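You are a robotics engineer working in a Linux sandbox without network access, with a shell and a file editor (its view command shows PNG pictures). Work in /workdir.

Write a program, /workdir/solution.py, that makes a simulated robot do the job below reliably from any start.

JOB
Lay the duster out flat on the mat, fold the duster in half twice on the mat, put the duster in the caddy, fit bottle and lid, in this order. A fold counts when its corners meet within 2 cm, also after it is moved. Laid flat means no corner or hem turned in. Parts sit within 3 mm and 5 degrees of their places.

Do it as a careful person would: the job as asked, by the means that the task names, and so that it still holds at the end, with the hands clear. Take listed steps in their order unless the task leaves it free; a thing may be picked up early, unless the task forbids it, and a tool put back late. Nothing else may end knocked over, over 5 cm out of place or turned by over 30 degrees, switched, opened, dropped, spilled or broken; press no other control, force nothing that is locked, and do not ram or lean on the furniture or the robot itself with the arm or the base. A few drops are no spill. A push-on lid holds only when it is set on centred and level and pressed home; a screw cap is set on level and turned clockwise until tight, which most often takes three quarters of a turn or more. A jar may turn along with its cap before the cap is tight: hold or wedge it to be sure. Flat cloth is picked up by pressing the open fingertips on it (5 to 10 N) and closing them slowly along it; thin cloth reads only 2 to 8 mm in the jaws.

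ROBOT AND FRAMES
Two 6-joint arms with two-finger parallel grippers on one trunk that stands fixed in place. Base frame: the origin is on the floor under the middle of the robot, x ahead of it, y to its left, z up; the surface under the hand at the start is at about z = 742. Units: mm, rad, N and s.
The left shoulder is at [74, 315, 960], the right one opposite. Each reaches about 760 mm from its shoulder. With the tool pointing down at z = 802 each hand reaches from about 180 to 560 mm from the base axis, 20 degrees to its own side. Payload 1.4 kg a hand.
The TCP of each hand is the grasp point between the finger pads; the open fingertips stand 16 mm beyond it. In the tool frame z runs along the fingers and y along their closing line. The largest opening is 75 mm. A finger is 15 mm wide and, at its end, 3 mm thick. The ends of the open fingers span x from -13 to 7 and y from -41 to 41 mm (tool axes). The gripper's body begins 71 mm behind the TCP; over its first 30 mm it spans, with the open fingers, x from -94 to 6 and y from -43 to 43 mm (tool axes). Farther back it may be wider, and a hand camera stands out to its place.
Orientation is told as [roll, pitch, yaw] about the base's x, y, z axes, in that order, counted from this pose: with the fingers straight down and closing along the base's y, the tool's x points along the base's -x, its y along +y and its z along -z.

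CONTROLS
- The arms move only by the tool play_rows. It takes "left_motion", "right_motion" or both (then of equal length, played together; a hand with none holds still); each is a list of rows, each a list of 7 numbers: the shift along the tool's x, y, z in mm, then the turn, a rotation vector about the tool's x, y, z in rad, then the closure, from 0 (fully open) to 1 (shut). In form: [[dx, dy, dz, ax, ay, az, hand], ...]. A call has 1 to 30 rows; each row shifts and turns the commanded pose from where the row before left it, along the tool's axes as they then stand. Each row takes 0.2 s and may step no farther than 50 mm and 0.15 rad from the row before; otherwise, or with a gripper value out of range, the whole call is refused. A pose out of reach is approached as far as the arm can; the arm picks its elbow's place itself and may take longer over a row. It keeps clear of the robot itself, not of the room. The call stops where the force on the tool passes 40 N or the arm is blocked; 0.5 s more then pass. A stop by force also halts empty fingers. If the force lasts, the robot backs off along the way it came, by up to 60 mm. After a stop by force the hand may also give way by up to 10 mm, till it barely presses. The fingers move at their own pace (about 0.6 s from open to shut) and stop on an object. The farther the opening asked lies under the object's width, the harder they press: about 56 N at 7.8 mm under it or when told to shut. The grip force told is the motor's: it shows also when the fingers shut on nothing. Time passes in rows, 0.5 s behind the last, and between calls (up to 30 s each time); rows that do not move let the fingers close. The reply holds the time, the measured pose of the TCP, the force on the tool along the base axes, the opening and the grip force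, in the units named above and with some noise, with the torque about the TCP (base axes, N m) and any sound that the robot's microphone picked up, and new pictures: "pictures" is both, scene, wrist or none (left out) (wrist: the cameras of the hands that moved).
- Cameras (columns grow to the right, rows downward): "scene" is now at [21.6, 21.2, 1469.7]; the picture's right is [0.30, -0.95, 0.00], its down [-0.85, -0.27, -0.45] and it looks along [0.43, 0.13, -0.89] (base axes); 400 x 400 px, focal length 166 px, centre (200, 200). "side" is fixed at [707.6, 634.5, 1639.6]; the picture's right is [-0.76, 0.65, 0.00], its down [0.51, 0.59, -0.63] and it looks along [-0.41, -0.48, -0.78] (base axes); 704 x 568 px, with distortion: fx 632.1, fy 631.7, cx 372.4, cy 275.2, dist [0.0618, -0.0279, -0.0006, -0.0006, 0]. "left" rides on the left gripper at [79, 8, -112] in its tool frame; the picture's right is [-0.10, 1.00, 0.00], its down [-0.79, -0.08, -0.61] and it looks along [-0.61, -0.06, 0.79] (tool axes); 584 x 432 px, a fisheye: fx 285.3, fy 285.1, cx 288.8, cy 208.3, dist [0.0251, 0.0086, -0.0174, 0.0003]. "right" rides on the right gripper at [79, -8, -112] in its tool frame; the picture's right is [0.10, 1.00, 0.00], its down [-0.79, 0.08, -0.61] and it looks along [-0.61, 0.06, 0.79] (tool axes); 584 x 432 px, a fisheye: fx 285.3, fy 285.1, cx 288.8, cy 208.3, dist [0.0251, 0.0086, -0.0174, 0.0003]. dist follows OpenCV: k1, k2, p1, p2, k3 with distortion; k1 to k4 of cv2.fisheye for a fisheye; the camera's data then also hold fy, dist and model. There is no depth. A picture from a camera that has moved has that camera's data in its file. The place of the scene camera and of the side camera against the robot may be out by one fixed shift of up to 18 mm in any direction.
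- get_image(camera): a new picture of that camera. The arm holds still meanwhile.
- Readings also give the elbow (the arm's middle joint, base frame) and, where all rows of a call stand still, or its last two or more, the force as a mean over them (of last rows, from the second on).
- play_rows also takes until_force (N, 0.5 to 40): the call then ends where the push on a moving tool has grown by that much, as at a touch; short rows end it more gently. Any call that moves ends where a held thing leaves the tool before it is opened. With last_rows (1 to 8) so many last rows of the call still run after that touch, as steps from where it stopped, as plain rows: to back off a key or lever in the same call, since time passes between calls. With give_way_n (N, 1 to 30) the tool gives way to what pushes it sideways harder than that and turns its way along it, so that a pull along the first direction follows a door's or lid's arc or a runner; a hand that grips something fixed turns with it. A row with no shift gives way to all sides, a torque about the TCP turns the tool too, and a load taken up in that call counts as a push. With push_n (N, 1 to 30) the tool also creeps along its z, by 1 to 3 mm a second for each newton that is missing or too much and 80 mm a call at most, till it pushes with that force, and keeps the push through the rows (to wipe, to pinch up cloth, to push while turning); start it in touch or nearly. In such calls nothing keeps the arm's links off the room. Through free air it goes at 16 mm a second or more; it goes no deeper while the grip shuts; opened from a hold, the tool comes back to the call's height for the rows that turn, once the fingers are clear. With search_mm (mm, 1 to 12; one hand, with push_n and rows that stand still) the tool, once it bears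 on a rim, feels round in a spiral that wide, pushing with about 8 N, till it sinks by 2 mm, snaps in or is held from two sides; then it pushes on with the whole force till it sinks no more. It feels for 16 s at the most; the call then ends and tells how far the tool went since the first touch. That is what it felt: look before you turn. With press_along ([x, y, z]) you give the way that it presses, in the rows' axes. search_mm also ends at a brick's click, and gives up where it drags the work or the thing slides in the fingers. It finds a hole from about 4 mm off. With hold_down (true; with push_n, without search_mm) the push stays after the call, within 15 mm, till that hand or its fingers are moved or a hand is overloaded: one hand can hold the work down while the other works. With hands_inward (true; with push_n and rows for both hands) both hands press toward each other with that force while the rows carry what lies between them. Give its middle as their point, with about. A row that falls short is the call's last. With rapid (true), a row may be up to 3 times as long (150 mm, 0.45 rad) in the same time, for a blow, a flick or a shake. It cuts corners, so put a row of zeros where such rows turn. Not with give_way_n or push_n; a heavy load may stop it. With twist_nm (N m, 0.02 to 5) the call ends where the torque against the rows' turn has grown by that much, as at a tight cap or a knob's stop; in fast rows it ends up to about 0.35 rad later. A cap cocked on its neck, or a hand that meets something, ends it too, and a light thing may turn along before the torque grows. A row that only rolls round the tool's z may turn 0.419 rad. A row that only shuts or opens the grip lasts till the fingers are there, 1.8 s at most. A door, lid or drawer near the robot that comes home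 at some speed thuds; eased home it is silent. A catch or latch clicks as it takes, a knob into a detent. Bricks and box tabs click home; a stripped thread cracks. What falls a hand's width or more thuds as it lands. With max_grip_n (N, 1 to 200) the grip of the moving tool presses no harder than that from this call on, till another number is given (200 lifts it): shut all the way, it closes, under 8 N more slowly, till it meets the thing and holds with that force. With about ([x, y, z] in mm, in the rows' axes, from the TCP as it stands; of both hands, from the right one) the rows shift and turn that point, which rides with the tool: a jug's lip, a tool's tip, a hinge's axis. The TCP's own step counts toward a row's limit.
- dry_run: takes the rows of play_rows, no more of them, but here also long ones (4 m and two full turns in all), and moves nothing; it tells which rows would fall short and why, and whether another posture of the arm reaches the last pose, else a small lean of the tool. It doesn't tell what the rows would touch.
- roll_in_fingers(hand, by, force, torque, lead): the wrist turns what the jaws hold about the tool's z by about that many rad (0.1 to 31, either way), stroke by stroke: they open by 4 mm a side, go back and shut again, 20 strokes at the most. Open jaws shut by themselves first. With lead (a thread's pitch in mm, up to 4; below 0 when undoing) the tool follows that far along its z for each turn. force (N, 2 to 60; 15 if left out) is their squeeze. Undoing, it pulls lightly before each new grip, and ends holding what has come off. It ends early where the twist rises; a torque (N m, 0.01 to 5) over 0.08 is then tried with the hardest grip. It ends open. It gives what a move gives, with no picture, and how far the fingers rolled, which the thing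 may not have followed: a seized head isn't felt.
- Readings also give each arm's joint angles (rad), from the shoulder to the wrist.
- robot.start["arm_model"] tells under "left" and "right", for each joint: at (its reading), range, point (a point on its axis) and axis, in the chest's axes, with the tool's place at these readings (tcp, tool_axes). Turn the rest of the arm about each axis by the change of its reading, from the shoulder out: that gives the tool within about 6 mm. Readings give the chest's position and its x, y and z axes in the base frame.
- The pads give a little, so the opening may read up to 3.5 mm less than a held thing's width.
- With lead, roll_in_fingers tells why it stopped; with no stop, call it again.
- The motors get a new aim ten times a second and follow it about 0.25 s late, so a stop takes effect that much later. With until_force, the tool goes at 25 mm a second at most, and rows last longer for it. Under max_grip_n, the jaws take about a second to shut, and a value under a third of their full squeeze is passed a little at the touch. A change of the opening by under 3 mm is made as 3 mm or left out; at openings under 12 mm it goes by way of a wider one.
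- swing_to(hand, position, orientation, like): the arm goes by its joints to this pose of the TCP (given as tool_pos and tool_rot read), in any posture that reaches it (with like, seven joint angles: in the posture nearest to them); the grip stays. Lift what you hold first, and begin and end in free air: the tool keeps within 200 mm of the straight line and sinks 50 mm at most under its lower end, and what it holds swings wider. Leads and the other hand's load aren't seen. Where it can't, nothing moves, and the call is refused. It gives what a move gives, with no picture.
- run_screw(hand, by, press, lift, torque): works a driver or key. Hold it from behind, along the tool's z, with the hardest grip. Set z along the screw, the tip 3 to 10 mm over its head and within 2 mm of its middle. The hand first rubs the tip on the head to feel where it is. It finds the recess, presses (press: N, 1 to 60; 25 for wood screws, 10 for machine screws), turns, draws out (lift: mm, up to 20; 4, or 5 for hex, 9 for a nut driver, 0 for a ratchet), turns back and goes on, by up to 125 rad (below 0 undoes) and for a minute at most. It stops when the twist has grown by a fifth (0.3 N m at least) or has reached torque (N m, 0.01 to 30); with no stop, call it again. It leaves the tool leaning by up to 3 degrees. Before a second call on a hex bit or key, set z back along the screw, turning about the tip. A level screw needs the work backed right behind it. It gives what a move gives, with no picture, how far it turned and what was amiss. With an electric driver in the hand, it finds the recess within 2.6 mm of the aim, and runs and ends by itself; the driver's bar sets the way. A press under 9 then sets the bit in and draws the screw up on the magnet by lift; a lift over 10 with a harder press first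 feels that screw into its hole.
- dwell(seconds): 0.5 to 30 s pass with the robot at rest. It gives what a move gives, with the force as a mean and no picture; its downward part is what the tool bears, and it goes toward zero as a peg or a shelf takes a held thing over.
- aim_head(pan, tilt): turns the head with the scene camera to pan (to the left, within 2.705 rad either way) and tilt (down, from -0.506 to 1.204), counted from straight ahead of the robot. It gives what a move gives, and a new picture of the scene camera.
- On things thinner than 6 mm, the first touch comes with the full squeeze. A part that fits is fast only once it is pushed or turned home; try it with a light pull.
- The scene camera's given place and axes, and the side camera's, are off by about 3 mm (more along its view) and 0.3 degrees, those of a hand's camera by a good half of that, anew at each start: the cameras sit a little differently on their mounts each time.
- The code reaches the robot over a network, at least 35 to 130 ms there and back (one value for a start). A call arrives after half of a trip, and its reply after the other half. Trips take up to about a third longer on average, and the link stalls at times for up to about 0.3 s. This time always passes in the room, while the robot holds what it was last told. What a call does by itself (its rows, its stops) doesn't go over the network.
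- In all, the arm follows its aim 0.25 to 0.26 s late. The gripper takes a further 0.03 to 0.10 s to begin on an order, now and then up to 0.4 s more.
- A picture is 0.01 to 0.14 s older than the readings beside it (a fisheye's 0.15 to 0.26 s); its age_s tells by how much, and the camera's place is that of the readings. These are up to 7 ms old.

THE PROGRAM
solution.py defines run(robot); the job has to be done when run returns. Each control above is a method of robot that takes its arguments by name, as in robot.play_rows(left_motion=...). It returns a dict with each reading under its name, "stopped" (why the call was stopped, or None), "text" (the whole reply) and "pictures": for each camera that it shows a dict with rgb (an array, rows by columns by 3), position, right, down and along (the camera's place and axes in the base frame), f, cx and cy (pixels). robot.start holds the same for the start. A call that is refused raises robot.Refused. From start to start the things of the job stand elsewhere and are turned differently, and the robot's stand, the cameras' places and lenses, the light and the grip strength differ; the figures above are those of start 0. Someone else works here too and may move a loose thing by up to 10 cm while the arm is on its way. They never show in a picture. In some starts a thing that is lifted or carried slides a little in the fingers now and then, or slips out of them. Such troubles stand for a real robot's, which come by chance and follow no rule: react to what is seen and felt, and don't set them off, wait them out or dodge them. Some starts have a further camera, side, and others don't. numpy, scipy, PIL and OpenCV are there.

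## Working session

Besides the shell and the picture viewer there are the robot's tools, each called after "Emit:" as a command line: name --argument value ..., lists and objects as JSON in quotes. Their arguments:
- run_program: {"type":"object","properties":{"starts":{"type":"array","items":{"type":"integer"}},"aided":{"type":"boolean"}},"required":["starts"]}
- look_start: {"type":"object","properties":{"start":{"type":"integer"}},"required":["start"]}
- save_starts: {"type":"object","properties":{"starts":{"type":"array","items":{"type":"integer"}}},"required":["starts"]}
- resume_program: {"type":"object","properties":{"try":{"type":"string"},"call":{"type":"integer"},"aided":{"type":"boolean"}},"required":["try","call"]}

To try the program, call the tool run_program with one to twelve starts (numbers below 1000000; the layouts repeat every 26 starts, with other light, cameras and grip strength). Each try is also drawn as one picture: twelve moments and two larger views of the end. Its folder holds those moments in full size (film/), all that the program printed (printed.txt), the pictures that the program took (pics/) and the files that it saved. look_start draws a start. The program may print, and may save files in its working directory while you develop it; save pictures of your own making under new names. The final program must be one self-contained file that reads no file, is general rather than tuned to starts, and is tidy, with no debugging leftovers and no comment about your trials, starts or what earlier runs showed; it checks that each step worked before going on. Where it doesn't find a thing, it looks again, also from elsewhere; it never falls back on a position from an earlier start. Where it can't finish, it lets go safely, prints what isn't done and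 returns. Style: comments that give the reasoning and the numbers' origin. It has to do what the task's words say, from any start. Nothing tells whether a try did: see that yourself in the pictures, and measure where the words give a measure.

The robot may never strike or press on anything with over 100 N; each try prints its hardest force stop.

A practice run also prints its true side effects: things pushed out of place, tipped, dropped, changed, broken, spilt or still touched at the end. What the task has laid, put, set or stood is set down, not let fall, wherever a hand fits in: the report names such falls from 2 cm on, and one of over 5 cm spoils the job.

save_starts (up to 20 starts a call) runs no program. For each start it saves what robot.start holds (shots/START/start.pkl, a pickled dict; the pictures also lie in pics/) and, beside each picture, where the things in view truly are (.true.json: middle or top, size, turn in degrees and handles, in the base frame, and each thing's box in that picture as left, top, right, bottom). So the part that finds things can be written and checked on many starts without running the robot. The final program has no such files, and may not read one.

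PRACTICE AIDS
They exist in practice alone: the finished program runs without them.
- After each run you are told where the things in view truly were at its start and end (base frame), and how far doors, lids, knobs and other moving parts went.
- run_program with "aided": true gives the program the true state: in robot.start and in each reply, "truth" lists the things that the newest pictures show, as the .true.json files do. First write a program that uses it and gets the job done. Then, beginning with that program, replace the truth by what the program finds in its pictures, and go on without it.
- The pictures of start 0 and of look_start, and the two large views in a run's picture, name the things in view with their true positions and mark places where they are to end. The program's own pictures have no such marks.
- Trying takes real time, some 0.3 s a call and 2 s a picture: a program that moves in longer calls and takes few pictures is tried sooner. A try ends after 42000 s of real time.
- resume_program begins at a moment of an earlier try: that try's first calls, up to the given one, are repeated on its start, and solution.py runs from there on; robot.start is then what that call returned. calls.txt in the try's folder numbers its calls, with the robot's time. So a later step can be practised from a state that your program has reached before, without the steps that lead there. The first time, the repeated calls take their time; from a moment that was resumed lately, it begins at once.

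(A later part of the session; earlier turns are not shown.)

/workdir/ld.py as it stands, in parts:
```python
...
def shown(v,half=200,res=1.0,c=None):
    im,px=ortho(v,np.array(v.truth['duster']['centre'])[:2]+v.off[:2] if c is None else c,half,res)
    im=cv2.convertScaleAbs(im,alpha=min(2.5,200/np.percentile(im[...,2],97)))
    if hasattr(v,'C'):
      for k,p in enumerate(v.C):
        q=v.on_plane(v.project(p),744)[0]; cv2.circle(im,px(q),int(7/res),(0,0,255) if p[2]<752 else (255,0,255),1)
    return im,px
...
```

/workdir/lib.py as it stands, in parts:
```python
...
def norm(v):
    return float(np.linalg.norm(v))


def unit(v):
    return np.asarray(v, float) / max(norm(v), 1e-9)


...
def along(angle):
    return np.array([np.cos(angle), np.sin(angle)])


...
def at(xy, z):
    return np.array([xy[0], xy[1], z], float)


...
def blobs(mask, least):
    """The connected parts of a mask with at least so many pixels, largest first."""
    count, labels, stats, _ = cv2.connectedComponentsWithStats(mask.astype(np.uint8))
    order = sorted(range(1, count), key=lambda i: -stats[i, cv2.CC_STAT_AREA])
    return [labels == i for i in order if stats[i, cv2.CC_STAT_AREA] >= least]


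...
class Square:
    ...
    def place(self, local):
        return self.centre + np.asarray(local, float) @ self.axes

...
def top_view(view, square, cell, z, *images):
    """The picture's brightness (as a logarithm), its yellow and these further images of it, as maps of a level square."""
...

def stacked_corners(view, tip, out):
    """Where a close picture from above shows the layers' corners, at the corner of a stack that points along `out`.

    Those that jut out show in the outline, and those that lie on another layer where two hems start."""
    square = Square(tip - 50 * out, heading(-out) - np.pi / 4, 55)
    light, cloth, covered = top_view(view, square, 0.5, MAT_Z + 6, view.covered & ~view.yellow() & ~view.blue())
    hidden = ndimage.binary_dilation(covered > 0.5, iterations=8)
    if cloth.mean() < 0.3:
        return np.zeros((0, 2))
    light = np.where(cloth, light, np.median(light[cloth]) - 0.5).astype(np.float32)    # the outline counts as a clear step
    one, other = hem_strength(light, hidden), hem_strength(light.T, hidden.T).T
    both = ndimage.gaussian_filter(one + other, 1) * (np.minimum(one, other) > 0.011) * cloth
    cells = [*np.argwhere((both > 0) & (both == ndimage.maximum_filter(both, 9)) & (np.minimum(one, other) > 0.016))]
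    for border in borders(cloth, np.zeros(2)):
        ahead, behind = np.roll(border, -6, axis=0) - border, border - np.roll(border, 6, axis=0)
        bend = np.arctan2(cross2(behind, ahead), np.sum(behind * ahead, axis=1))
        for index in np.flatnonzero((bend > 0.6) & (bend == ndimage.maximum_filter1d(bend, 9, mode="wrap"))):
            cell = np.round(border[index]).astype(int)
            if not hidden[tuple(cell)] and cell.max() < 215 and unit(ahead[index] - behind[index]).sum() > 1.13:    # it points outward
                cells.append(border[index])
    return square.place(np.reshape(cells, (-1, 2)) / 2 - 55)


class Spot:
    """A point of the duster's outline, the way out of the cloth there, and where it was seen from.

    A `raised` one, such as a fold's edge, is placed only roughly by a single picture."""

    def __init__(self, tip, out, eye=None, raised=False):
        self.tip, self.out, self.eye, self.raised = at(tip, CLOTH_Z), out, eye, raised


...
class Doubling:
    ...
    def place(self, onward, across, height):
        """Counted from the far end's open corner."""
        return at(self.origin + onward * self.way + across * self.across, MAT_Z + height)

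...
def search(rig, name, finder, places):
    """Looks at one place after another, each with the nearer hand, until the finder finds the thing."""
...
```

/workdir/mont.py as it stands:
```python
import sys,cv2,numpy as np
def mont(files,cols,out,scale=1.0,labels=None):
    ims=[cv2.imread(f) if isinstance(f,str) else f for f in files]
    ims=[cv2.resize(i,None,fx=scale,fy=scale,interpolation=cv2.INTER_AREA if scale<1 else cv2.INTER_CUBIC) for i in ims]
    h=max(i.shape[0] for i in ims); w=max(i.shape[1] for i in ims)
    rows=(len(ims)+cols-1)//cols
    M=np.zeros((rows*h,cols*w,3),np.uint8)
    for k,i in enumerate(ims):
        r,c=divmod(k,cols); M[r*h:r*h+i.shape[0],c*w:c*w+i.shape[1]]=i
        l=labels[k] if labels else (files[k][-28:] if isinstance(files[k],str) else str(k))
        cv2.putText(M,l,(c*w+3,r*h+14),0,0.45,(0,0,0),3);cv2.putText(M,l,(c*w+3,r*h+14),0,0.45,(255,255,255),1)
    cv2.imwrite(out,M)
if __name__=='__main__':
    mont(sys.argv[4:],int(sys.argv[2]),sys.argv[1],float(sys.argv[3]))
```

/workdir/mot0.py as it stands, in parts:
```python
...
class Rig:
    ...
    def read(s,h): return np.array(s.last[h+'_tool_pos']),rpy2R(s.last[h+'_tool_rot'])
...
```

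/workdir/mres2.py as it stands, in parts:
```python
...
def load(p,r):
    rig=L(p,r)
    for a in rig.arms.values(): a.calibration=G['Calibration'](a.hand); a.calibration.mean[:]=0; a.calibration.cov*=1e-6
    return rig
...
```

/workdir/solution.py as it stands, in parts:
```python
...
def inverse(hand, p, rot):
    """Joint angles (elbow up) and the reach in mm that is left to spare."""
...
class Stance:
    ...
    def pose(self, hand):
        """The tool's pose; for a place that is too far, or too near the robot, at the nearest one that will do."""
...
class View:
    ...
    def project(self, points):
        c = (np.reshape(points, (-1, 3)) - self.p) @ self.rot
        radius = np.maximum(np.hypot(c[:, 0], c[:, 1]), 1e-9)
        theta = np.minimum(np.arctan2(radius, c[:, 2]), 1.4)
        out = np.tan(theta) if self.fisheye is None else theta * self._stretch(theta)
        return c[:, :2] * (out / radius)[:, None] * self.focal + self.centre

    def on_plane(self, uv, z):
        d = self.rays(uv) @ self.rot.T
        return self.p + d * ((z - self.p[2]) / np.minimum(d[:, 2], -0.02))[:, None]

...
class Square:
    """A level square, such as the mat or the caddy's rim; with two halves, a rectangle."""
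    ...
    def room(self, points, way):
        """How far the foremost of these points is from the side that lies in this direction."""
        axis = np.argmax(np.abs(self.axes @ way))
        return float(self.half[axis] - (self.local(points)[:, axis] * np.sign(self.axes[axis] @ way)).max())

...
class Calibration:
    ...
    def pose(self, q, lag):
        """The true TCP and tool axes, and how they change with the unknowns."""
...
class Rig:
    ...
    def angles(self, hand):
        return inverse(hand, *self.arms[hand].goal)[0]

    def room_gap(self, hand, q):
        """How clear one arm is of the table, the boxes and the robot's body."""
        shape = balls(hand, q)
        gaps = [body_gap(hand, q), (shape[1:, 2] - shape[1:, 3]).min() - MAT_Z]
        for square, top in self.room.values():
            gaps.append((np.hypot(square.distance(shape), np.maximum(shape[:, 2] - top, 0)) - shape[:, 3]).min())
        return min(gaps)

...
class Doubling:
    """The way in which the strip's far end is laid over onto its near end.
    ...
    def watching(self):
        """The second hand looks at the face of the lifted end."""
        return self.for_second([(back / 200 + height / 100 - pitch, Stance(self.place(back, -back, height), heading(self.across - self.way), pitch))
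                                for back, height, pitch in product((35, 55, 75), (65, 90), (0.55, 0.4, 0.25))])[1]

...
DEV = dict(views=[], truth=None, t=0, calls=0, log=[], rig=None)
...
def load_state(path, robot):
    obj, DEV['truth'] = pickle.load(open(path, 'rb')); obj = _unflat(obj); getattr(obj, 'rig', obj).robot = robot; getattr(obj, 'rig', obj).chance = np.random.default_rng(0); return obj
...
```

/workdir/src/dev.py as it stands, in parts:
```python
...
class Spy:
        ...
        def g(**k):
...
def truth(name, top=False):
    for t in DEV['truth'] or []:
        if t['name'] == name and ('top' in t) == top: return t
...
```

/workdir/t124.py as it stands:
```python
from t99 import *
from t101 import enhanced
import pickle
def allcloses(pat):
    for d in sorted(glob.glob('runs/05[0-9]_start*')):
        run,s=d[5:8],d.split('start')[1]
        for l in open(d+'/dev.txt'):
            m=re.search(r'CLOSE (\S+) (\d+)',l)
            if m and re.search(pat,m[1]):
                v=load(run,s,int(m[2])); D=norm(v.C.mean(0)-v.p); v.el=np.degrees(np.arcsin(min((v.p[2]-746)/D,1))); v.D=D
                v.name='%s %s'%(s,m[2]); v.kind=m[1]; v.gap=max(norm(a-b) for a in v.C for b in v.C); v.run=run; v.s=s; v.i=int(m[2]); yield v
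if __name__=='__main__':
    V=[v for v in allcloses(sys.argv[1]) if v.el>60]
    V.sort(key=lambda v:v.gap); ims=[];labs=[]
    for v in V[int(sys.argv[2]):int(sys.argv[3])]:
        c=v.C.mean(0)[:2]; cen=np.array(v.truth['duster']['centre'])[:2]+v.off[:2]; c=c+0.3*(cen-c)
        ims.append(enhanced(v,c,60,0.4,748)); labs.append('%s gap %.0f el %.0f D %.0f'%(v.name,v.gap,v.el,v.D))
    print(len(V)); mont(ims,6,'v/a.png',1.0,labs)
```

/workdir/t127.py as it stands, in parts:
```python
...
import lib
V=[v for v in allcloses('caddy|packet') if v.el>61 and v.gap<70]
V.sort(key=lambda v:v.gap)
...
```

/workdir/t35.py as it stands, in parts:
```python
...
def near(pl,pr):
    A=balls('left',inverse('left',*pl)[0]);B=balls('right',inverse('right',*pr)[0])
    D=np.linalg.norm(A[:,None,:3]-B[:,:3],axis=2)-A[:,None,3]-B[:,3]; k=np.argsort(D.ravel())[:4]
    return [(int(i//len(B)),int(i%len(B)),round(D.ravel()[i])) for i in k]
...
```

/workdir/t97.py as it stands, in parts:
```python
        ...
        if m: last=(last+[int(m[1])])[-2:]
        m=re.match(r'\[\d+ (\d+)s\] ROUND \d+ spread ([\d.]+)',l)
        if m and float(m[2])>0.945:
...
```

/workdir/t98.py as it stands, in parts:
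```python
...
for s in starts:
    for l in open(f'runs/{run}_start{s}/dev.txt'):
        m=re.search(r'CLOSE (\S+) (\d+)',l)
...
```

```bash
cd /workdir; cat > hp.py <<'EOF'
import sys,re
for s,t0 in (a.split(':') for a in sys.argv[2:]):
    o=[]
    for l in open('runs/%s_start%s/dev.txt'%(sys.argv[1],s)):
        m=re.match(r'\[\d+ (\d+)s\] (.*)',l)
        if not m or int(m[1])<int(t0): continue
        x=m[2]
        if x.startswith('ROUND'): o.append('\n  R%s %s [%s]'%(m[1],x.split()[3],' '.join('%.0f'%float(v) for v in re.search(r'gaps \[(.*?)\]',x)[1].split())))
        elif x.startswith('PINCH'): g=re.search(r'own (\d) (\S+)',x); o.append('%s%s%s@%.0f'%(x[6],x.split()[2][0],g[1],float(g[2])))
        elif x.startswith('lifted'): o.append(x[7:].replace(' ',''))
        elif x.startswith('lay way'): o.append('W%.0f'%float(re.search(r'width (\S+)',x)[1]))
    print(s,*o)
EOF
python3 hp.py 057 132:390 130:775 125:625; cat > pw.py <<'EOF'
import re,glob
R=[]
for f in sorted(glob.glob('runs/05[0-9]_start*/dev.txt')):
    cur={}
    for l in open(f):
        m=re.search(r'PK (\w+) .*? (\[\[.*?\]\]) at.* max (\S+).* w (\S+)',l)
        if not m: continue
        if m[1]=='before': cur={}
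        cur[m[1]]=(float(m[3]),float(m[4]),m[2])
        if m[1]=='free' and 'held' in cur and 'shut' in cur and not cur.get('done'): cur['done']=1; R.append((cur['held'][1],cur['shut'][1],f[5:8]+f.split('start')[1][:3].strip('/'),cur['before'][0],cur['free'][0]))
for r in sorted(R): print('%.1f(%.1f) %s %.0f>%.0f'%r,end=' | ')
EOF
python3 pw.py
```

```text
132 
  R405 0.25 [18 13 5 16 11 15] lC0@197 [2.3] rC2@3 [4.7] W153 
  R489 0.28 [75 201 39 175 194 170] lC1@3 [2.2] rC3@53 [3.5] W292 rC0@6 [2.2] W222 
  R615 0.63 [239 182 224 245 288 336] lC3@3 [2.6] rC1@19 [2.2] W268 
  R701 0.50 [241 145 162 170 101 275] lS3@86 [2.2] rC2@45 [1.9] W235 
  R787 0.54 [269 87 268 77 305 254] lC0@71 rC1@69 [2.2,0.0] rC1@80 [2.2] W274 
  R843 0.55 [260 60 266 201 313 209] lC0@13 [3.1] rC2@37 [2.9] W277 
  R935 0.37 [221 114 239 200 332 144] lC0@67 rC2@35 [3.6,2.9] W276 
  R974 0.31 [227 128 202 196 354 95] lC2@2 [2.3] rS0@12 [2.2] W300 rC0@37 [0.0] rC0@32 [0.0] rC0@30 [0.0]
130 
  R791 0.50 [38 298 20 297 316 279] lC3@139 [2.1] rC0@29 [4.2] W222 
  R874 0.36 [57 285 114 211 296 186] lC1@3 [2.1] rC3@50 [2.1] W255 
  R960 0.33 [100 228 97 192 130 278] lC2@3 [2.3] rC0@28 [2.1] W272 
  R1043 0.36 [136 265 253 146 282 17] lC3@14 [2.1] rC0@113 [2.1] W307 rC1@60 [2.7] W265
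125 rS2@89 [2.3] 
  R695 0.16 [26 126 19 148 141 131] lC0@4 [2.3] rC2@40 [1.9] W261 
  R783 0.51 [237 137 269 240 346 140] lC3@2 [2.3] rC1@6 [3.0] W251 
  R865 0.35 [206 45 241 161 204 271] lC1@88 [1.9] rC3@4 [2.3] W255 
  R948 0.43 [176 117 224 198 219 280] lC0@7 [1.9] rC2@7 [2.3] W281 
  R1037 0.40 [176 256 240 193 338 21] lC3@2 [2.3] rC1@21 [2.7] W326 lC2@4 [2.3] W229
3.8(5.9) 05296 9>34 | 4.2(4.2) 057124 24>38 | 4.2(7.0) 05292 7>12 | 4.4(8.1) 056121 25>29 | 4.5(4.8) 057126 24>32 | 4.6(4.6) 057122 17>17 | 4.6(6.0) 05075 30>29 | 4.7(4.7) 053105 26>30 | 4.9(4.9) 057125 14>43 | 5.0(5.0) 053107 24>30 | 5.2(6.0) 053106 14>17 | 5.3(5.5) 053108 11>11 | 5.9(5.9) 057127 13>34 | 6.0(6.2) 05079 27>31 | 6.1(6.1) 057128 13>33 | 6.1(6.3) 056111 11>15 | 6.1(6.4) 05084 34>33 | 6.2(6.7) 05074 32>17 | 6.2(6.8) 053104 23>22 | 6.3(6.3) 05290 23>21 | 6.4(6.5) 056118 14>9 | 6.5(6.5) 05077 22>19 | 6.5(6.5) 056117 10>13 | 6.5(6.5) 057126 13>14 | 6.6(7.5) 05293 25>28 | 6.7(6.7) 057127 13>15 | 6.8(7.1) 057133 16>16 | 6.9(6.9) 05291 22>17 | 6.9(6.9) 053103 21>17 | 7.1(7.8) 056119 25>38 | 7.5(7.5) 05295 26>19 | 7.6(7.6) 056113 14>14 | 7.6(8.1) 05296 18>68 | 8.1(8.9) 053109 16>23 | 8.5(9.0) 05297 16>22 | 8.8(8.8) 05289 20>78 | 10.5(11.1) 056116 10>159 | 
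```

```bash
cd /workdir; python3 - <<'EOF'
import pickle,glob
prev=None
for f in sorted(glob.glob('runs/057_start123/views/*.pkl')):
    d,label,tr,calls,mat=pickle.load(open(f,'rb'))
    b=[t for t in tr if t['name']=='polish bottle']
    if b:
        k=(tuple(round(x/3) for x in b[0]['centre']),round(b[0]['tilt']))
        if k!=prev: print(f[-7:],calls,label,b[0]['centre'],b[0]['tilt']); prev=k
EOF
grep -n -B6 -A1 "FAILED" runs/057_start126/dev.txt | grep -v "view " | cut -c1-230 | tail -7;  grep -n -B4 -A7 "FAILED stopped" runs/057_start124/dev.txt | grep -v "view " | cut -c1-230
```

```text
000.pkl 4 look_at [385.0, 191.0, 792.0] 0
085.pkl 481 take_hems [451.0, 220.0, 755.0] 91
228-[425 912s] flat? flaw [33.7 16.1  5.8  4.8] cut [0. 0. 0. 0.] out -27.17 yaw 0.10
229-[425 912s] IRON [ 276.7 -202.3] [ 536.6 -175.6] lack 33.71 bulge 10.81 slack 10.45 outward 18.81 aside [0. 0.] insets (11, 55)
230-[425 912s] tight swing -15.27 -2.11
231-[428 927s] STOPPED stopped in row 3 (left hand): the force on the tool passed its limit at 47 N (the readings are from after the stop) (hand on the other arm); the commanded pose is now the measured one | 
232-[428 927s] SHORT [] gap -11.41 [[0.861, 1.118, 0.821, 1.164, 0.891, -1.41], [0.166, 0.921, 1.387, 0.948, 1.789, 1.12]]
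233:[428 927s] FAILED stopped in row 3 (left hand): the force on the tool passed its limit at 47 N (the readings are from after the stop) (hand on the other arm); the commanded pose is now the measured one
234-[430 932s] INSTEP left [-1.5  2.3 -0.3]
236-[459 1020s] SHORT ['row 1 (row 1: the arm would meet the other arm; short by 19.0 mm and 0.035 rad)'] gap 3.79 [[0.024, 1.167, 0.834, 1.119, 1.564, 1.167], [1.17, 1.242, 0.706, 1.083, 1.253, -1.3]]
237-[460 1020s] SHORT ['row 1 (row 1: the arm would meet the other arm; short by 8.0 mm and 0.017 rad)', 'row 1 (row 1: the arm would meet the other arm; short by 22.0 mm and 0.052 rad)'] gap 4.58 [[0.021, 1.166, 0.837, 1.118, 1.5
238-[461 1021s] STOPPED stopped in row 1 (left hand): the arm was blocked (arm near the other arm); the commanded pose is now the measured one | 
239-[461 1021s] SHORT ['row 1 (row 1: the arm would meet the other arm; short by 8.0 mm and 0.017 rad)', 'row 1 (row 1: the arm would meet the other arm; short by 11.0 mm and 0.052 rad)'] gap 4.46 [[0.021, 1.165, 0.837, 1.117, 1.5
240:[461 1021s] FAILED stopped in row 1 (left hand): the arm was blocked (arm near the other arm); the commanded pose is now the measured one
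241-[462 1022s] SHORT ['row 1 (row 1: the arm would meet the other arm; short by 5.0 mm and 0.0 rad)'] gap 3.06 [[0.021, 1.161, 0.772, 1.185, 1.56, 1.157], [1.16, 1.228, 0.708, 1.119, 1.253, -1.308]]
242-[463 1023s] SHORT ['row 1 (row 1: the arm would meet the other arm; short by 22.0 mm and 0.017 rad)'] gap -2.73 [[0.021, 1.137, 0.746, 1.24, 1.56, 1.159], [1.158, 1.21, 0.697, 1.137, 1.252, -1.316]]
243-[463 1023s] FAILED retreat row 1 (row 1: the arm would meet the other arm; short by 22.0 mm and 0.017 rad)
244-[464 1024s] SHORT ['row 1 (row 1: the arm would meet the other arm; short by 13.0 mm and 0.017 rad)'] gap -2.29 [[0.02, 1.118, 0.707, 1.281, 1.561, 1.158], [1.153, 1.216, 0.67, 1.164, 1.251, -1.322]]
245-[465 1024s] SHORT ['row 1 (row 1: the arm would meet the other arm; short by 30.0 mm and 0.017 rad)'] gap -13.75 [[0.02, 1.114, 0.602, 1.357, 1.559, 1.158], [1.152, 1.189, 0.672, 1.165, 1.251, -1.321]]
246-[465 1024s] FAILED retreat row 1 (row 1: the arm would meet the other arm; short by 30.0 mm and 0.017 rad)
247-[467 1030s] INSTEP left [  1.4   1.2 -10. ]
```

```bash
cd /workdir; awk '/^\[4(6[5-9]|7[0-9]|8[0-2]) /' runs/057_start123/dev.txt | cut -c1-170 | head -24; grep -iE "thud|sound" runs/057_start123/dev.txt runs/057_start123/calls.txt | head -3 | cut -c1-200; python3 - <<'EOF'
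from ld import *
ims=[];labs=[]
for i in (80,81,83,84,85):
    v=load('057',123,i); ims.append(cv2.resize(v.rgb[:,:,::-1],(400,296))); labs.append('%d %s'%(i,v.label))
mont(ims,3,'v/a.png',1.0,labs)
EOF
```

```text
[465 1052s] PINCH left Spot [402.9 102.8 744. ] q 0.00 angle 0.00 own 0 146.22 bite 44.00 draw 0.00 cost 0.00 yaw -87 pitch -0.00 shift [ 0.2 -4.   0. ] err [1.4 0.8 0.7]
[465 1052s] PINCH right Spot [ 414.2 -189.   744. ] q 0.00 angle 0.00 own 2 147.22 bite 44.00 draw 0.00 cost 0.00 yaw -87 pitch -0.00 shift [-0.  1.  0.] err [-1.  -1.9  
[467 1056s] lifted [2.2, 2.2]
[467 1056s] drape [423.  39.] twist 1.36 way [-17.4 -98.5] run 160 width 256.96 cost 1.76
[475 1080s] view 83 look_at left 240 [ 2.  -0.   0.1 -0.  -0.2  0. ] [[294, 139, 745], [582, 91, 743], [578, 62, 743], [295, 136, 744]] 0.49
[476 1080s] view 84 fold_twice right 202 [-0.7 -0.3 -1.1 -0.   0.   0. ] [[294, 139, 745], [582, 91, 743], [578, 62, 743], [295, 136, 744]] 0.49
[476 1080s] FOLD size [149.1 291.5] at [431.3  43.7] yaw 4.56 stray -6.79 4.01 spread 0.49 gaps [292.   29.3 292.5   3.3 294.3 290.5] top 772.00 open 0.49
[476 1080s] STATE 1_476
[476 1080s] HEMS 295.47 2.24
[476 1080s] doubling right cost 2.00 lean (0.9, 0, 0.55) origin [586.8  94.7] way [-98.8  15.6]
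[477 1085s] AT before moving [2, 1] [[2, 34, 1], [3, 5, 1]] static [[294, 5, 2], [295, 2, 3]] A [[22, 136, 15]] B [[37, -37, 65]] w 2.20 63.50 F 
[481 1092s] view 85 take_hems left 196 [ 0.3 -1.   0.2  0.1 -0.1 -0. ] [[295, 139, 745], [577, 92, 767], [568, 60, 767], [295, 136, 744]] 0.38
[481 1092s] AT lifted moving [2, 1] [[12, 38, 25], [8, 5, 25]] static [[294, 5, 2], [294, 2, 3]] A [[87, 65, 102]] B [[34, -37, 66]] w 2.20 63.50 F  [[10, 3, 30]]
```

View /workdir/v/a.png

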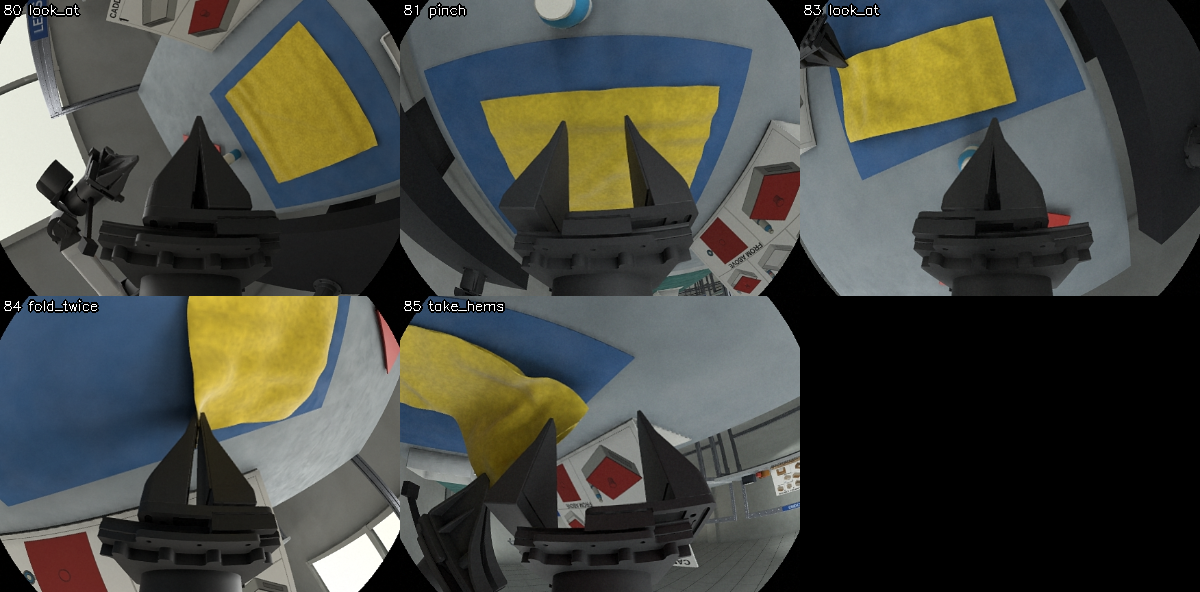

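```bash
cd /workdir; cat > t129.py <<'EOF'
from ld import *
import re
ims=[];labs=[]
for s,ts in ((125,(783,865,948,1037)),(132,(615,701,787,843,935,974)),(130,(874,960,1043)),(114,(127,436))):
    run='056' if s==114 else '057'; last=None
    for l in open(f'runs/{run}_start{s}/dev.txt'):
        m=re.match(r'\[\d+ (\d+)s\] view (\d+)',l)
        if m: last=int(m[2])
        m=re.match(r'\[\d+ (\d+)s\] ROUND',l)
        if m and int(m[1]) in ts:
            v=load(run,s,last); im,px=shown(v,200,1.35)
            for k,p in enumerate(v.C): cv2.putText(im,str(k),px(v.on_plane(v.project(p),744)[0]),0,0.6,(0,0,255),2)
            ims.append(im); labs.append('%d %s'%(s,m[1]))
mont(ims,5,'v/a.png',1.0,labs)
EOF
python3 t129.py; cat > t130.py <<'EOF'
exec(open('solution.py').read())
os.chdir('/tmp')
rig=load_state('/workdir/runs/057_start123/state_1_476.pkl',None); DEV['rig']=rig
print({k:(b.centre.round(),b.half,t) for k,(b,t) in rig.room.items() if 'leaf' not in k})
d=Doubling(rig,Square((431.3,43.7),4.56,(74.5,145.7))); w=d.watching(); a=rig.angles('left'); b=inverse('left',*w.pose('left'))[0]
print([round(rig.room_gap('left',q)) for q in np.linspace(a,b,12)],[round(rig.room_gap('left',q)) for q in np.linspace(a,b,45)], a.round(2), b.round(2))
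EOF
python3 t130.py
```

```text
{'lid': (array([415., 374.]), array(99.), np.float64(754.4690246608708)), 'knob': (array([415., 374.]), array(17.), np.float64(782.0)), 'bottle': (array([389., 192.]), array([20., 20.]), np.float64(846.0)), 'caddy': (array([ 341., -394.]), array(99.3), 797.0), 'well': (array([ 466., -395.]), array(21.), 777.0)}
[54, 45, 36, 27, 18, 12, 17, 31, 45, 33, 35, 55] [54, 52, 49, 47, 45, 43, 41, 39, 36, 34, 32, 30, 27, 25, 23, 20, 18, 16, 14, 13, 12, 12, 13, 15, 17, 20, 23, 27, 31, 35, 40, 45, 45, 42, 38, 35, 33, 31, 31, 32, 35, 38, 43, 49, 55] [0.05 0.44 1.8  1.19 1.04 1.29] [ 0.25  0.8   1.38  0.51  1.23 -0.61]
```

View /workdir/v/a.png

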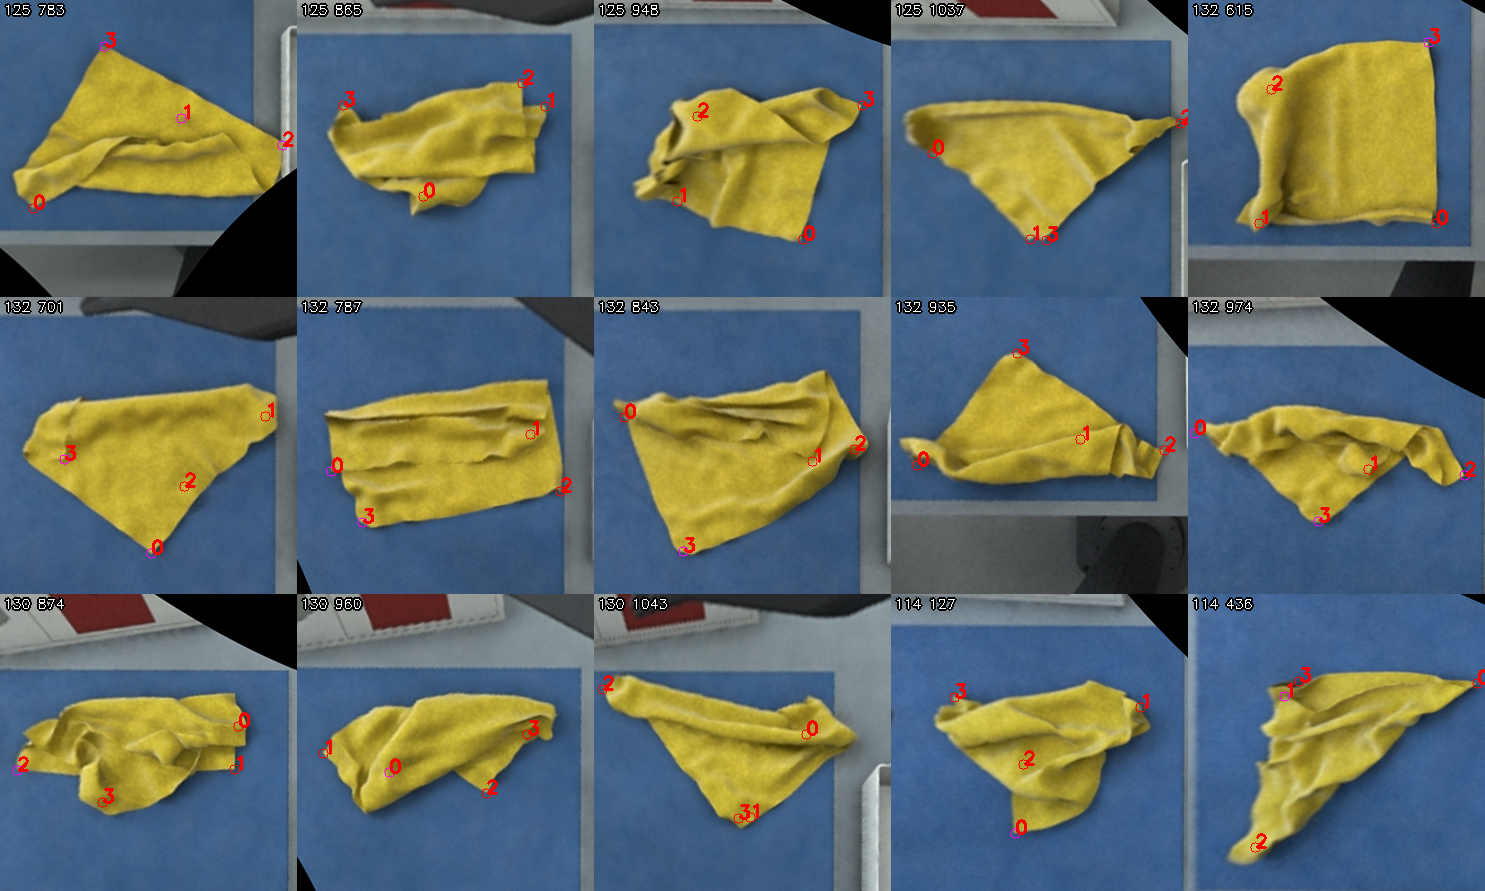

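```bash
cd /workdir; cat > pg.py <<'EOF'
import re,glob,numpy as np
for f in sorted(glob.glob('runs/05[367]_start*/dev.txt')):
    G=[]; cur=None
    for l in open(f):
        x=l.split('] ',1)[-1]
        if x.startswith('lay way'): G=[]
        elif x.startswith('SPIN'): G.append('S')
        elif x.startswith('GRAIN'): p=x.split(); G.append(p[1][:-1] if False else p[1]); par=p[-1]
        elif x.startswith('SKEW'): sh=float(x.split()[2])
        elif x.startswith('drape'): m=re.search(r'twist (\S+).* run (\d+) width (\S+)',x); cur='%s %s G%s sh%.0f run%s'%(f.split('start')[1][:3].strip('/'),par,','.join(G[-3:]),sh,m[2])
        elif x.startswith('FOLD') and cur:
            g=sorted(float(v) for v in re.search(r'gaps \[(.*?)\]',x)[1].split())[:2]; print(cur,'-> %.0f,%.0f'%tuple(g),end=' | '); cur=None
EOF
python3 pg.py; echo; for s in 125 127 128 122; do grep "PK " runs/057_start$s/dev.txt | grep -E "before|held|free" | tail -3 | sed -E 's/\(along,left,z\)//; s/ at .* max/ max/; s/ open.* w / w /; s/^\[[0-9]+ [0-9]+s\] PK//' | tr '\n' ';'; echo; done; for s in 125 127 128 122 126 133; do grep -E "backstop|FOLD size" runs/057_start$s/dev.txt | grep -B1 backstop | tail -2 | sed -E 's/ at .* stray/ stray/; s/ spread.*//; s/^\[[0-9]+ [0-9]+s\]//' | tr '\n' ';'; echo; done
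```

```text
 before  [[-1, -2, 2], [0, -13, 4], [2, -10, 6]] max 13.75 w 0.00; held  [[6, -4, 2], [8, -14, 5], [14, -11, 5]] max 18.38 w 4.90; free  [[17, -9, 3], [20, -21, 4], [35, -25, 1]] max 43.02 w 0.00;
 before  [[0, -2, 1], [4, -2, 4], [-1, 2, 13]] max 13.19 w 0.00; held  [[0, -2, 1], [2, -3, 3], [-2, 0, 13]] max 13.19 w 5.90; free  [[9, -13, 1], [32, -10, 3], [26, -3, 10]] max 33.66 w 0.00;
 before  [[-6, -2, 2], [-11, -1, 3], [-11, 4, 5]] max 13.19 w 0.00; held  [[5, -8, 1], [2, -8, 3], [1, -4, 5]] max 9.54 w 6.10; free  [[23, -23, 0], [18, -23, 2], [15, -18, 4]] max 32.53 w 0.00;
 before  [[-2, -10, 0], [-3, -10, 12], [-5, -6, 15]] max 16.91 w 0.00; held  [[0, -10, 0], [-1, -12, 10], [-3, -9, 10]] max 15.39 w 4.60; free  [[2, -12, 1], [2, -13, 10], [0, -10, 14]] max 17.20 w 0.00;
 FOLD size [151.5 147.2] stray -3.74 2.25; backstop 7.14 84.00 [363.5  81.8 754. ] 0.33 -0.36 -0.66;
 FOLD size [148.2 148.8] stray -3.75 1.42; backstop 7.14 84.00 [366.7  71.1 754. ] 0.26 -0.36 -0.66;
 FOLD size [150.8 150. ] stray -3.32 1.76; backstop 7.14 84.00 [375.3  76.2 754. ] 0.25 -0.36 -0.66;
 FOLD size [145.5 146.7] stray -3.02 2.79; backstop 7.18 84.00 [363.6  76.  754. ] 0.26 -0.36 -0.66;
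 FOLD size [145.8 147. ] stray -4.43 2.08; backstop 7.35 84.00 [364.6  57.7 754. ] 0.82 -0.50 -0.32;
 FOLD size [146.4 147.4] stray -5.18 2.62; backstop 7.23 84.00 [363.5  80.5 754. ] 0.24 -0.36 -0.66;Traceback (most recent call last):
  File "/workdir/pg.py", line 10, in <module>
    elif x.startswith('drape'): m=re.search(r'twist (\S+).* run (\d+) width (\S+)',x); cur='%s %s G%s sh%.0f run%s'%(f.split('start')[1][:3].strip('/'),par,','.join(G[-3:]),sh,m[2])
                                                                                                                                                        ^^^
NameError: name 'par' is not defined
```

```bash
cd /workdir; sed -i "s/05\[367\]_start/05[67]_start/" pg.py; python3 pg.py; echo; cat > t131.py <<'EOF'
from t124 import *
import lib
V=[v for v in allcloses('caddy|packet') if v.el>61 and v.gap<70]
for d in sorted(glob.glob('runs/057_start*')):
    for l in open(d+'/dev.txt'):
        m=re.search(r'STACK (\S+) (\d+)',l)
        if m:
            v=load('057',d.split('start')[1],int(m[2])); v.kind='caddy' if m[1]=='right' else 'packet'; v.name=d[-3:]+' '+m[2]; v.gap=max(norm(a-b) for a in v.C for b in v.C); V.append(v)
src=open('lib.py').read(); i=src.index('def stacked_corners'); j=src.index('class Spot')
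exec(src[i:j].replace("return square.place(np.reshape(cells, (-1, 2)) / 2 - 55)","return square.place(np.reshape(cells, (-1, 2)) / 2 - 55), [np.minimum(one,other)[tuple(c)] if c.dtype.kind=='i' else 1 for c in cells]"))
R=[]
for v in V:
    c=v.C.mean(0)[:2]; cen=np.array(v.truth['duster']['centre'])[:2]+v.off[:2]; inward=unit(cen-c)
    if v.kind=='caddy': inward=along(np.radians(v.truth['caddyT']['yaw']+90)-np.pi/4); inward*=np.sign(inward@(cen-c))
    sq=Square(c,0,90); cloth=top_view(v,sq,1,744)[1]; b=sq.place(np.argwhere(blobs(cloth,500)[0])-90); tip=b[np.argmax(b@-inward)]
    p,s=stacked_corners(v,tip,-inward); R.append(dict(name=v.name,kind=v.kind,gap=v.gap,p=p,s=np.array(s),tip=tip,C=v.C,inward=inward))
pickle.dump(R,open('stacks.pkl','wb'))
for r in sorted(R,key=lambda r:r['gap']):
    far=[(int(norm(p-r['tip'])),round(float(s)*1000,1),int(np.linalg.norm(r['C'][:,:2]-p,axis=1).min())) for p,s in zip(r['p'],r['s']) if norm(p-r['tip'])>28]
    if far: print(r['kind'][0],r['name'],'g%.0f'%r['gap'],*far,end=' | ')
EOF
python3 t131.py
```

```text
110 p1 G1.70,S,1.10 sh-4 run240 -> 18,19 | 111 p1 G1.06,1.17,1.13 sh4 run240 -> 6,9 | 112 p1 G1.21,1.08,1.15 sh-1 run240 -> 6,27 | 113 p1 GS,1.07,0.97 sh-8 run240 -> 3,13 | 115 p1 GS,1.07,1.13 sh-0 run240 -> 17,29 | 116 p1 G1.14,1.12,1.18 sh-3 run240 -> 2,6 | 117 p1 G1.26,1.12,0.96 sh2 run160 -> 6,9 | 118 p1 G1.12,1.10,1.04 sh-1 run240 -> 2,6 | 119 p1 GS,0.90,0.73 sh4 run240 -> 2,6 | 120 p1 G1.13,1.11,1.05 sh-1 run200 -> 4,34 | 121 p1 G1.07,1.03,1.04 sh-7 run240 -> 1,3 | 122 p1 G0.96,1.05,1.09 sh6 run200 -> 8,12 | 123 p1 G1.08,0.83,1.08 sh-2 run160 -> 3,29 | 124 p1 G1.07,1.10,1.14 sh3 run240 -> 8,15 | 125 p1 GS,1.05,1.06 sh-4 run240 -> 5,6 | 126 p1 G1.09,1.05,1.09 sh2 run190 -> 8,18 | 126 p1 G0.93,1.09,1.13 sh-3 run160 ->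 5,20 | 127 p1 G1.17,S,1.04 sh-10 run240 -> 3,4 | 127 p1 G1.10,1.12 sh5 run240 -> 2,18 | 128 p1 G1.15,1.13,1.01 sh1 run240 -> 8,9 | 129 p1 GS,1.27,1.07 sh-6 run160 -> 6,7 | 129 p1 G1.04,1.10,0.99 sh0 run200 -> 3,5 | 130 p1 G0.87,1.04,1.06 sh4 run240 -> 20,39 | 131 p1 G1.13,1.08,1.07 sh9 run240 -> 17,37 | 131 p1 G1.04,1.10 sh-0 run240 -> 18,41 | 132 p1 G1.17,1.17,1.11 sh-1 run240 -> 3,4 | 133 p1 G1.09,1.09,1.05 sh5 run160 -> 8,10 | 133 p1 GS,1.21,1.13 sh-1 run160 -> 8,12 | 
p 133 45 g9 (34, 16.2, 31) | p 118 59 g14 (39, 18.8, 37) (46, 16.6, 45) | p 112 64 g16 (34, 17.2, 34) (41, 17.2, 42) | c 91 67 g17 (53, 17.0, 43) | p 105 54 g26 (41, 16.1, 41) (47, 16.1, 47) | c 75 90 g28 (38, 23.3, 17) (33, 21.8, 10) | c 105 73 g30 (51, 16.9, 37) | c 107 64 g30 (28, 17.8, 2) (30, 1000.0, 1) | p 75 75 g30 (30, 25.0, 3) (47, 24.3, 21) (47, 24.2, 20) | c 107 68 g31 (30, 1000.0, 1) | c 119 84 g37 (39, 1000.0, 1) | c 119 80 g38 (30, 1000.0, 2) | p 86 49 g41 (30, 1000.0, 11) | p 85 61 g42 (31, 25.0, 0) | p 82 53 g55 (50, 21.9, 6) (46, 23.9, 1) | 
```

```bash
cd /workdir; cat > pg2.py <<'EOF'
import re,glob,numpy as np,ast
R=[]
for f in sorted(glob.glob('runs/05[0367]_start*/dev.txt')):
    cur=None; P=[]; C=None; par='?'
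    for l in open(f):
        x=l.split('] ',1)[-1]
        if x.startswith('view') and '[[' in x: C=np.array(ast.literal_eval(x[x.index('[['):x.index(']]')+2]),float)
        elif x.startswith('SKEW'): C0=C
        elif x.startswith('lifted'): W=x[7:].strip()
        elif x.startswith('drape'):
            m=re.search(r'drape \[(.*?)\] twist (\S+) way \[(.*?)\] run (\d+) width (\S+)',x); cur=m; C0=C
        elif x.startswith('FOLD') and cur:
            way=np.array([float(v) for v in cur[3].split()])/100; far=np.array([-way[1],way[0]]); far*=np.sign(far[0])
            o=np.argsort(C0[:,0]); nearhem,farhem=o[:2],o[2:]
            a=nearhem[np.argsort(C[nearhem,:2]@far)]; b=farhem[np.argsort(C[farhem,:2]@far)]
            d=(C[b]-C[a])[:,:2]; dz=(C[b]-C[a])[:,2]
            par=int(np.prod((C0[2]-C0[0])[:2])>0)
            sides=[np.linalg.norm(C0[i]-C0[(i+1)%4]) for i in range(4)]
            if par and f[5:8]>='056': R.append((np.linalg.norm(d,axis=1).max(),'%s tw%s c%s r%s w%.0f %s near(%d,%d) far(%d,%d) minside%.0f z%.0f'%(f.split('start')[1][:3].strip('/'),cur[2][:3],[int(float(v)) for v in cur[1].split()],cur[4],float(cur[5]),W,d[0]@far,d[0]@way,d[1]@far,d[1]@way,min(sides),C0[:,2].max()-742)))
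            cur=None
for r in sorted(R): print(r[1].replace(', ',','))
EOF
python3 pg2.py
```

```text
129 tw1.3 c[426,110] r160 w260 [2.2,2.2] near(1,-1) far(-1,0) minside291 z7
118 tw1.3 c[430,0] r240 w262 [2.2,2.1] near(0,0) far(-2,-1) minside291 z6
119 tw1.7 c[443,50] r240 w253 [2.3,2.1] near(1,-2) far(-1,-1) minside289 z1
121 tw1.6 c[430,50] r240 w255 [2.2,1.9] near(0,-3) far(0,0) minside290 z7
127 tw1.3 c[442,50] r240 w261 [2.1,2.1] near(-2,-1) far(-3,-1) minside285 z2
125 tw1.3 c[430,50] r240 w255 [2.3,1.9] near(-1,-1) far(-4,0) minside294 z7
132 tw1.4 c[432,50] r240 w261 [2.2,2.2] near(0,0) far(-2,-3) minside289 z7
129 tw1.3 c[426,50] r200 w259 [2.2,2.2] near(-2,-1) far(-3,-3) minside287 z1
111 tw1.4 c[429,50] r240 w263 [2.1,2.1] near(-4,-1) far(-6,0) minside290 z7
116 tw1.3 c[442,50] r240 w257 [2.2,2.7] near(0,-1) far(-6,0) minside291 z6
124 tw1.3 c[430,50] r240 w264 [2.0,2.0] near(-4,-4) far(-6,4) minside292 z11
117 tw1.3 c[430,56] r160 w263 [2.2,2.1] near(-5,1) far(-8,-1) minside291 z2
133 tw1.3 c[430,50] r160 w265 [2.0,2.0] near(-8,-1) far(-8,0) minside290 z8
128 tw1.4 c[438,50] r240 w259 [2.0,2.0] near(-3,-7) far(-5,-7) minside293 z2
127 tw1.4 c[442,50] r240 w263 [2.1,2.1] near(-1,0) far(-8,1) minside287 z15
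126 tw1.3 c[430,34] r160 w263 [2.2,2.0] near(-5,0) far(-10,3) minside288 z14
133 tw1.2 c[430,50] r160 w262 [2.0,2.0] near(-5,-3) far(-7,-8) minside288 z8
122 tw1.4 c[430,50] r200 w263 [2.1,2.1] near(-11,-3) far(-7,-1) minside285 z14
113 tw1.3 c[475,31] r240 w255 [2.2,2.7] near(-2,0) far(-8,-9) minside290 z3
112 tw1.4 c[430,0] r240 w257 [2.2,2.2] near(-5,0) far(-12,8) minside287 z21
110 tw1.4 c[451,50] r240 w262 [2.3,2.3] near(-11,13) far(-16,-2) minside289 z12
126 tw1.5 c[445,0] r190 w263 [2.0,2.2] near(-8,-15) far(-5,-5) minside287 z1
115 tw1.2 c[495,11] r240 w260 [2.2,2.2] near(-27,5) far(-15,-1) minside292 z8
123 tw1.3 c[423,39] r160 w257 [2.2,2.2] near(-1,-2) far(-1,-29) minside291 z10
120 tw1.3 c[439,50] r200 w266 [2.0,2.4] near(-3,0) far(-27,19) minside261 z6
131 tw1.4 c[430,50] r240 w263 [2.0,2.0] near(-14,1) far(-28,-21) minside282 z10
130 tw1.4 c[423,50] r240 w264 [2.1,2.5] near(-19,-2) far(-17,-34) minside289 z13
131 tw1.3 c[430,50] r240 w264 [2.3,2.0] near(-17,0) far(-29,-25) minside284 z16
```

```bash
cd /workdir; python3 - <<'EOF'
s=open('pg2.py').read().replace("runs/05[0367]_start","runs/0[45][0-9]_start")
i=s.index("            if par and f"); j=s.index("            cur=None\nfor")
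s=s[:i]+"            if f[5:8]>='047': R.append((par,float(cur[5]),(d@far).mean(),np.abs(d@way).max(),int(cur[4]),float(cur[2]),np.mean([norm(C0[nearhem[0]]-C0[nearhem[1]]),norm(C0[farhem[0]]-C0[farhem[1]])]),norm(C0[nearhem].mean(0)-C0[farhem].mean(0)),spun,lack,int(f[5:8])))\n            cur=None\n"
s=s.replace("import re,","from numpy.linalg import norm\nimport re,").replace("cur=None; P=[]","spun=0; lack=0; cur=None; P=[]").replace("        elif x.startswith('SKEW')","        elif x.startswith('SPIN'): spun=1\n        elif x.startswith('lay way'): spun=0\n        elif x.startswith('flat?'): lack=max(float(v) for v in re.search(r'\\[(.*?)\\]',x)[1].split())\n        elif x.startswith('SKEW')")
exec(s)
R=np.array(R); R=R[(R[:,0]==1)&(np.abs(R[:,2])<40)]; print(len(R))
from scipy.stats import spearmanr
for k,n in enumerate('par w shear across run twist ylen xlen spun flaw batch'.split()):
    if k: print(n,'%.2f (p %.3f) | across %.2f'%(*spearmanr(R[:,k],R[:,2]),spearmanr(R[:,k],R[:,3])[0]))
for lo,hi in ((240,257),(257,260.5),(260.5,262.5),(262.5,280)):
    q=R[(R[:,1]>=lo)&(R[:,1]<hi)]; print(lo,hi,len(q),np.sort(q[:,2]).round().astype(int))
EOF
```

```text
47
w -0.26 (p 0.080) | across 0.11
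shear 1.00 (p 0.000) | across -0.21
across -0.21 (p 0.163) | across 1.00
run 0.04 (p 0.802) | across -0.05
twist 0.23 (p 0.116) | across -0.11
ylen 0.31 (p 0.036) | across 0.09
xlen 0.31 (p 0.033) | across -0.26
spun 0.21 (p 0.156) | across -0.06
flaw -0.04 (p 0.783) | across -0.10
batch -0.04 (p 0.810) | across 0.04
240 257 13 [-13  -9  -9  -6  -6  -6  -4  -3  -3  -1   0   1   4]
257 260.5 8 [-21  -9  -9  -8  -5  -4  -3   0]
260.5 262.5 9 [-15 -14  -7  -6  -3  -2  -2  -1   1]
262.5 280 17 [-23 -22 -18 -15 -15 -10  -8  -8  -7  -7  -7  -6  -5  -5  -5  -2   9]
```

```bash
cd /workdir; sed -n '1,14p;/^class Grip/,/^def grips_gap/p' src/p07_pinching.py; grep -h "tight swing" runs/05[367]*/dev.txt | awk '{printf "%.0f/%.0f ",$5,$6}'; echo; python3 hp.py 057 129:420 129:915 133:545 126:476 127:455 | grep -E "^[0-9]|R" | awk '/^[0-9]/{n=0} n++<3' | cut -c1-110
```

```text
# ----------------------------------------------------------------------------
# Pinching the duster
# ----------------------------------------------------------------------------

PRESS = 6.0         # N; the task says 5 to 10
HELD = 0.9          # empty jaws read 0, one doubled layer about 1.6 mm
# Ways to pinch a corner, closing along one of its hems: how far the jaws' middle is along
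# that hem and in from it, and their opening. The next is tried when one gets no hold.
PINCHES = [(25, 15, 42), (30, 17, 46), (39, 16, 44)]
PITCHES = sorted(np.arange(-0.5, 0.81, 0.1), key=abs)


class Grip:
    """A hand's way of pinching the duster by a spot of its outline.

    The hand shifts by `draw` while the jaws shut, so that the finger on the
    side of the duster's body stays put and only the other one gathers cloth."""

    def __init__(self, spot, stance, bite, draw, cost, layers=0):
        self.spot, self.bite, self.cost = spot, bite, cost
        self.draw = float(draw @ left_of(along(stance.yaw)))
        # With one finger on the mat and one on so many layers, the hand is rolled to touch with both.
        self.step = 2.0 * layers * np.sign(self.draw)
        self.stance = Stance(stance.tips + layers * UP, stance.yaw, stance.pitch, np.arcsin(self.step / bite))

    def shift(self, stance):
        return at(self.draw * left_of(along(stance.yaw)), 0)

    def shut(self):
        return self.stance.moved(self.shift(self.stance))

    def over(self, height):
        """A swung hand comes down along its fingers."""
        return self.stance.moved(at(-max(self.stance.pitch, 0) * max(height - 12, 0) * along(self.stance.yaw), height))

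    def approach(self):
        return self.over(75).moved(at(-12 * along(self.stance.yaw), 0))

    def overhang(self, way):
        """How far the spot lies beyond the shut jaws in this direction, as the cloth lay."""
        return float((self.spot.tip - self.shut().tips)[:2] @ way)


def grips_at(rig, hand, spot, offset, closing, bite, drawn=False, cost=0.0, layers=0):
    """Grips at an offset from the spot that close along a direction, the best first."""
    tips = at(spot.tip[:2] + offset, MAT_Z)
    if any(box.distance(tips) < bite / 2 + 8 for box, _ in rig.room.values()):
        return []
    return [Grip(spot, stance, bite, drawn * bite / 2 * closing, cost + more, layers)
            for more, stance in stances_at(rig, hand, tips, heading(closing) + np.array([-0.5, 0.5]) * np.pi)]


def spot_grips(rig, hand, spot, style=0, toward=None):
    """Grips for a corner or a point of a hem, the best first; `toward` is the way to the other hand.

    The weave bends easily only along the hems, so the jaws close along one: if they can,
    across the way to the other hand, as the ridge in them would else run on as a long pleat."""
    reach, inset, bite = PINCHES[style]
    if not isinstance(spot, Corner):
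        return grips_at(rig, hand, spot, -inset * spot.out, left_of(spot.out), bite)
    if spot.angle < 1.1:    # several layers rolled to a point
        return grips_at(rig, hand, spot, -32 * spot.out, left_of(spot.out), 45)
    grips = []
    for way, run, side in zip(spot.ways, spot.runs, (1, -1)):
        offset = (reach + inset * max(1 / np.tan(spot.angle), 0)) * way + side * inset * left_of(way)
        cost = 0.6 * ramp(run, 70, 30) + (0 if toward is None else 2.5 * abs(way @ unit(toward)))
        grips += grips_at(rig, hand, spot, offset, way, bite, drawn=True, cost=cost)
    return sorted(grips, key=lambda grip: grip.cost)


def grips_gap(rig, grips):
-0/5 -3/3 -9/-5 -9/-1 -7/-5 -15/-2 -20/-3 -6/-3 
129 
  R425 0.25 [5 5 16 22 7 18] rC0@197 [1.9] lS0@11 [2.9] W210 
  R511 0.39 [62 258 134 200 307 141] lC1@2 rC2@3 [0.0,2.2] lC1@3 [2.2] W258 
129 
  R924 0.26 [7 2 9 14 6 10] rC1@201 [1.9] lC1@13 [4.8] W156 
  R1006 0.31 [186 25 159 106 211 142] rC3@4 [2.4] lC1@39 [2.6] W277 
133 
  R556 0.25 [5 8 7 6 9 5] rC1@142 [4.1] lC3@8 [2.4] W267 
  R636 0.56 [280 98 250 191 184 328] lC0@5 rC1@12 [2.0,2.0] W258 
126 rS3@77 [7.2] 
  R535 0.20 [93 63 153 128 121 90] rC0@25 [3.5] lC2@4 [2.2] W205 
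  R620 0.25 [215 126 119 220 268 8] rC1@61 [2.0] lC1@50 [2.0] W306 lC1@63 [3.0] W265 
127 rS2@100 [7.2] 
  R515 0.18 [62 19 68 16 55 77] lC3@125 [3.5] rS3@36 [3.2] W150 
  R602 0.18 [139 10 198 53 146 192] lC2@53 [3.4] rC3@29 [4.0] W223 
```

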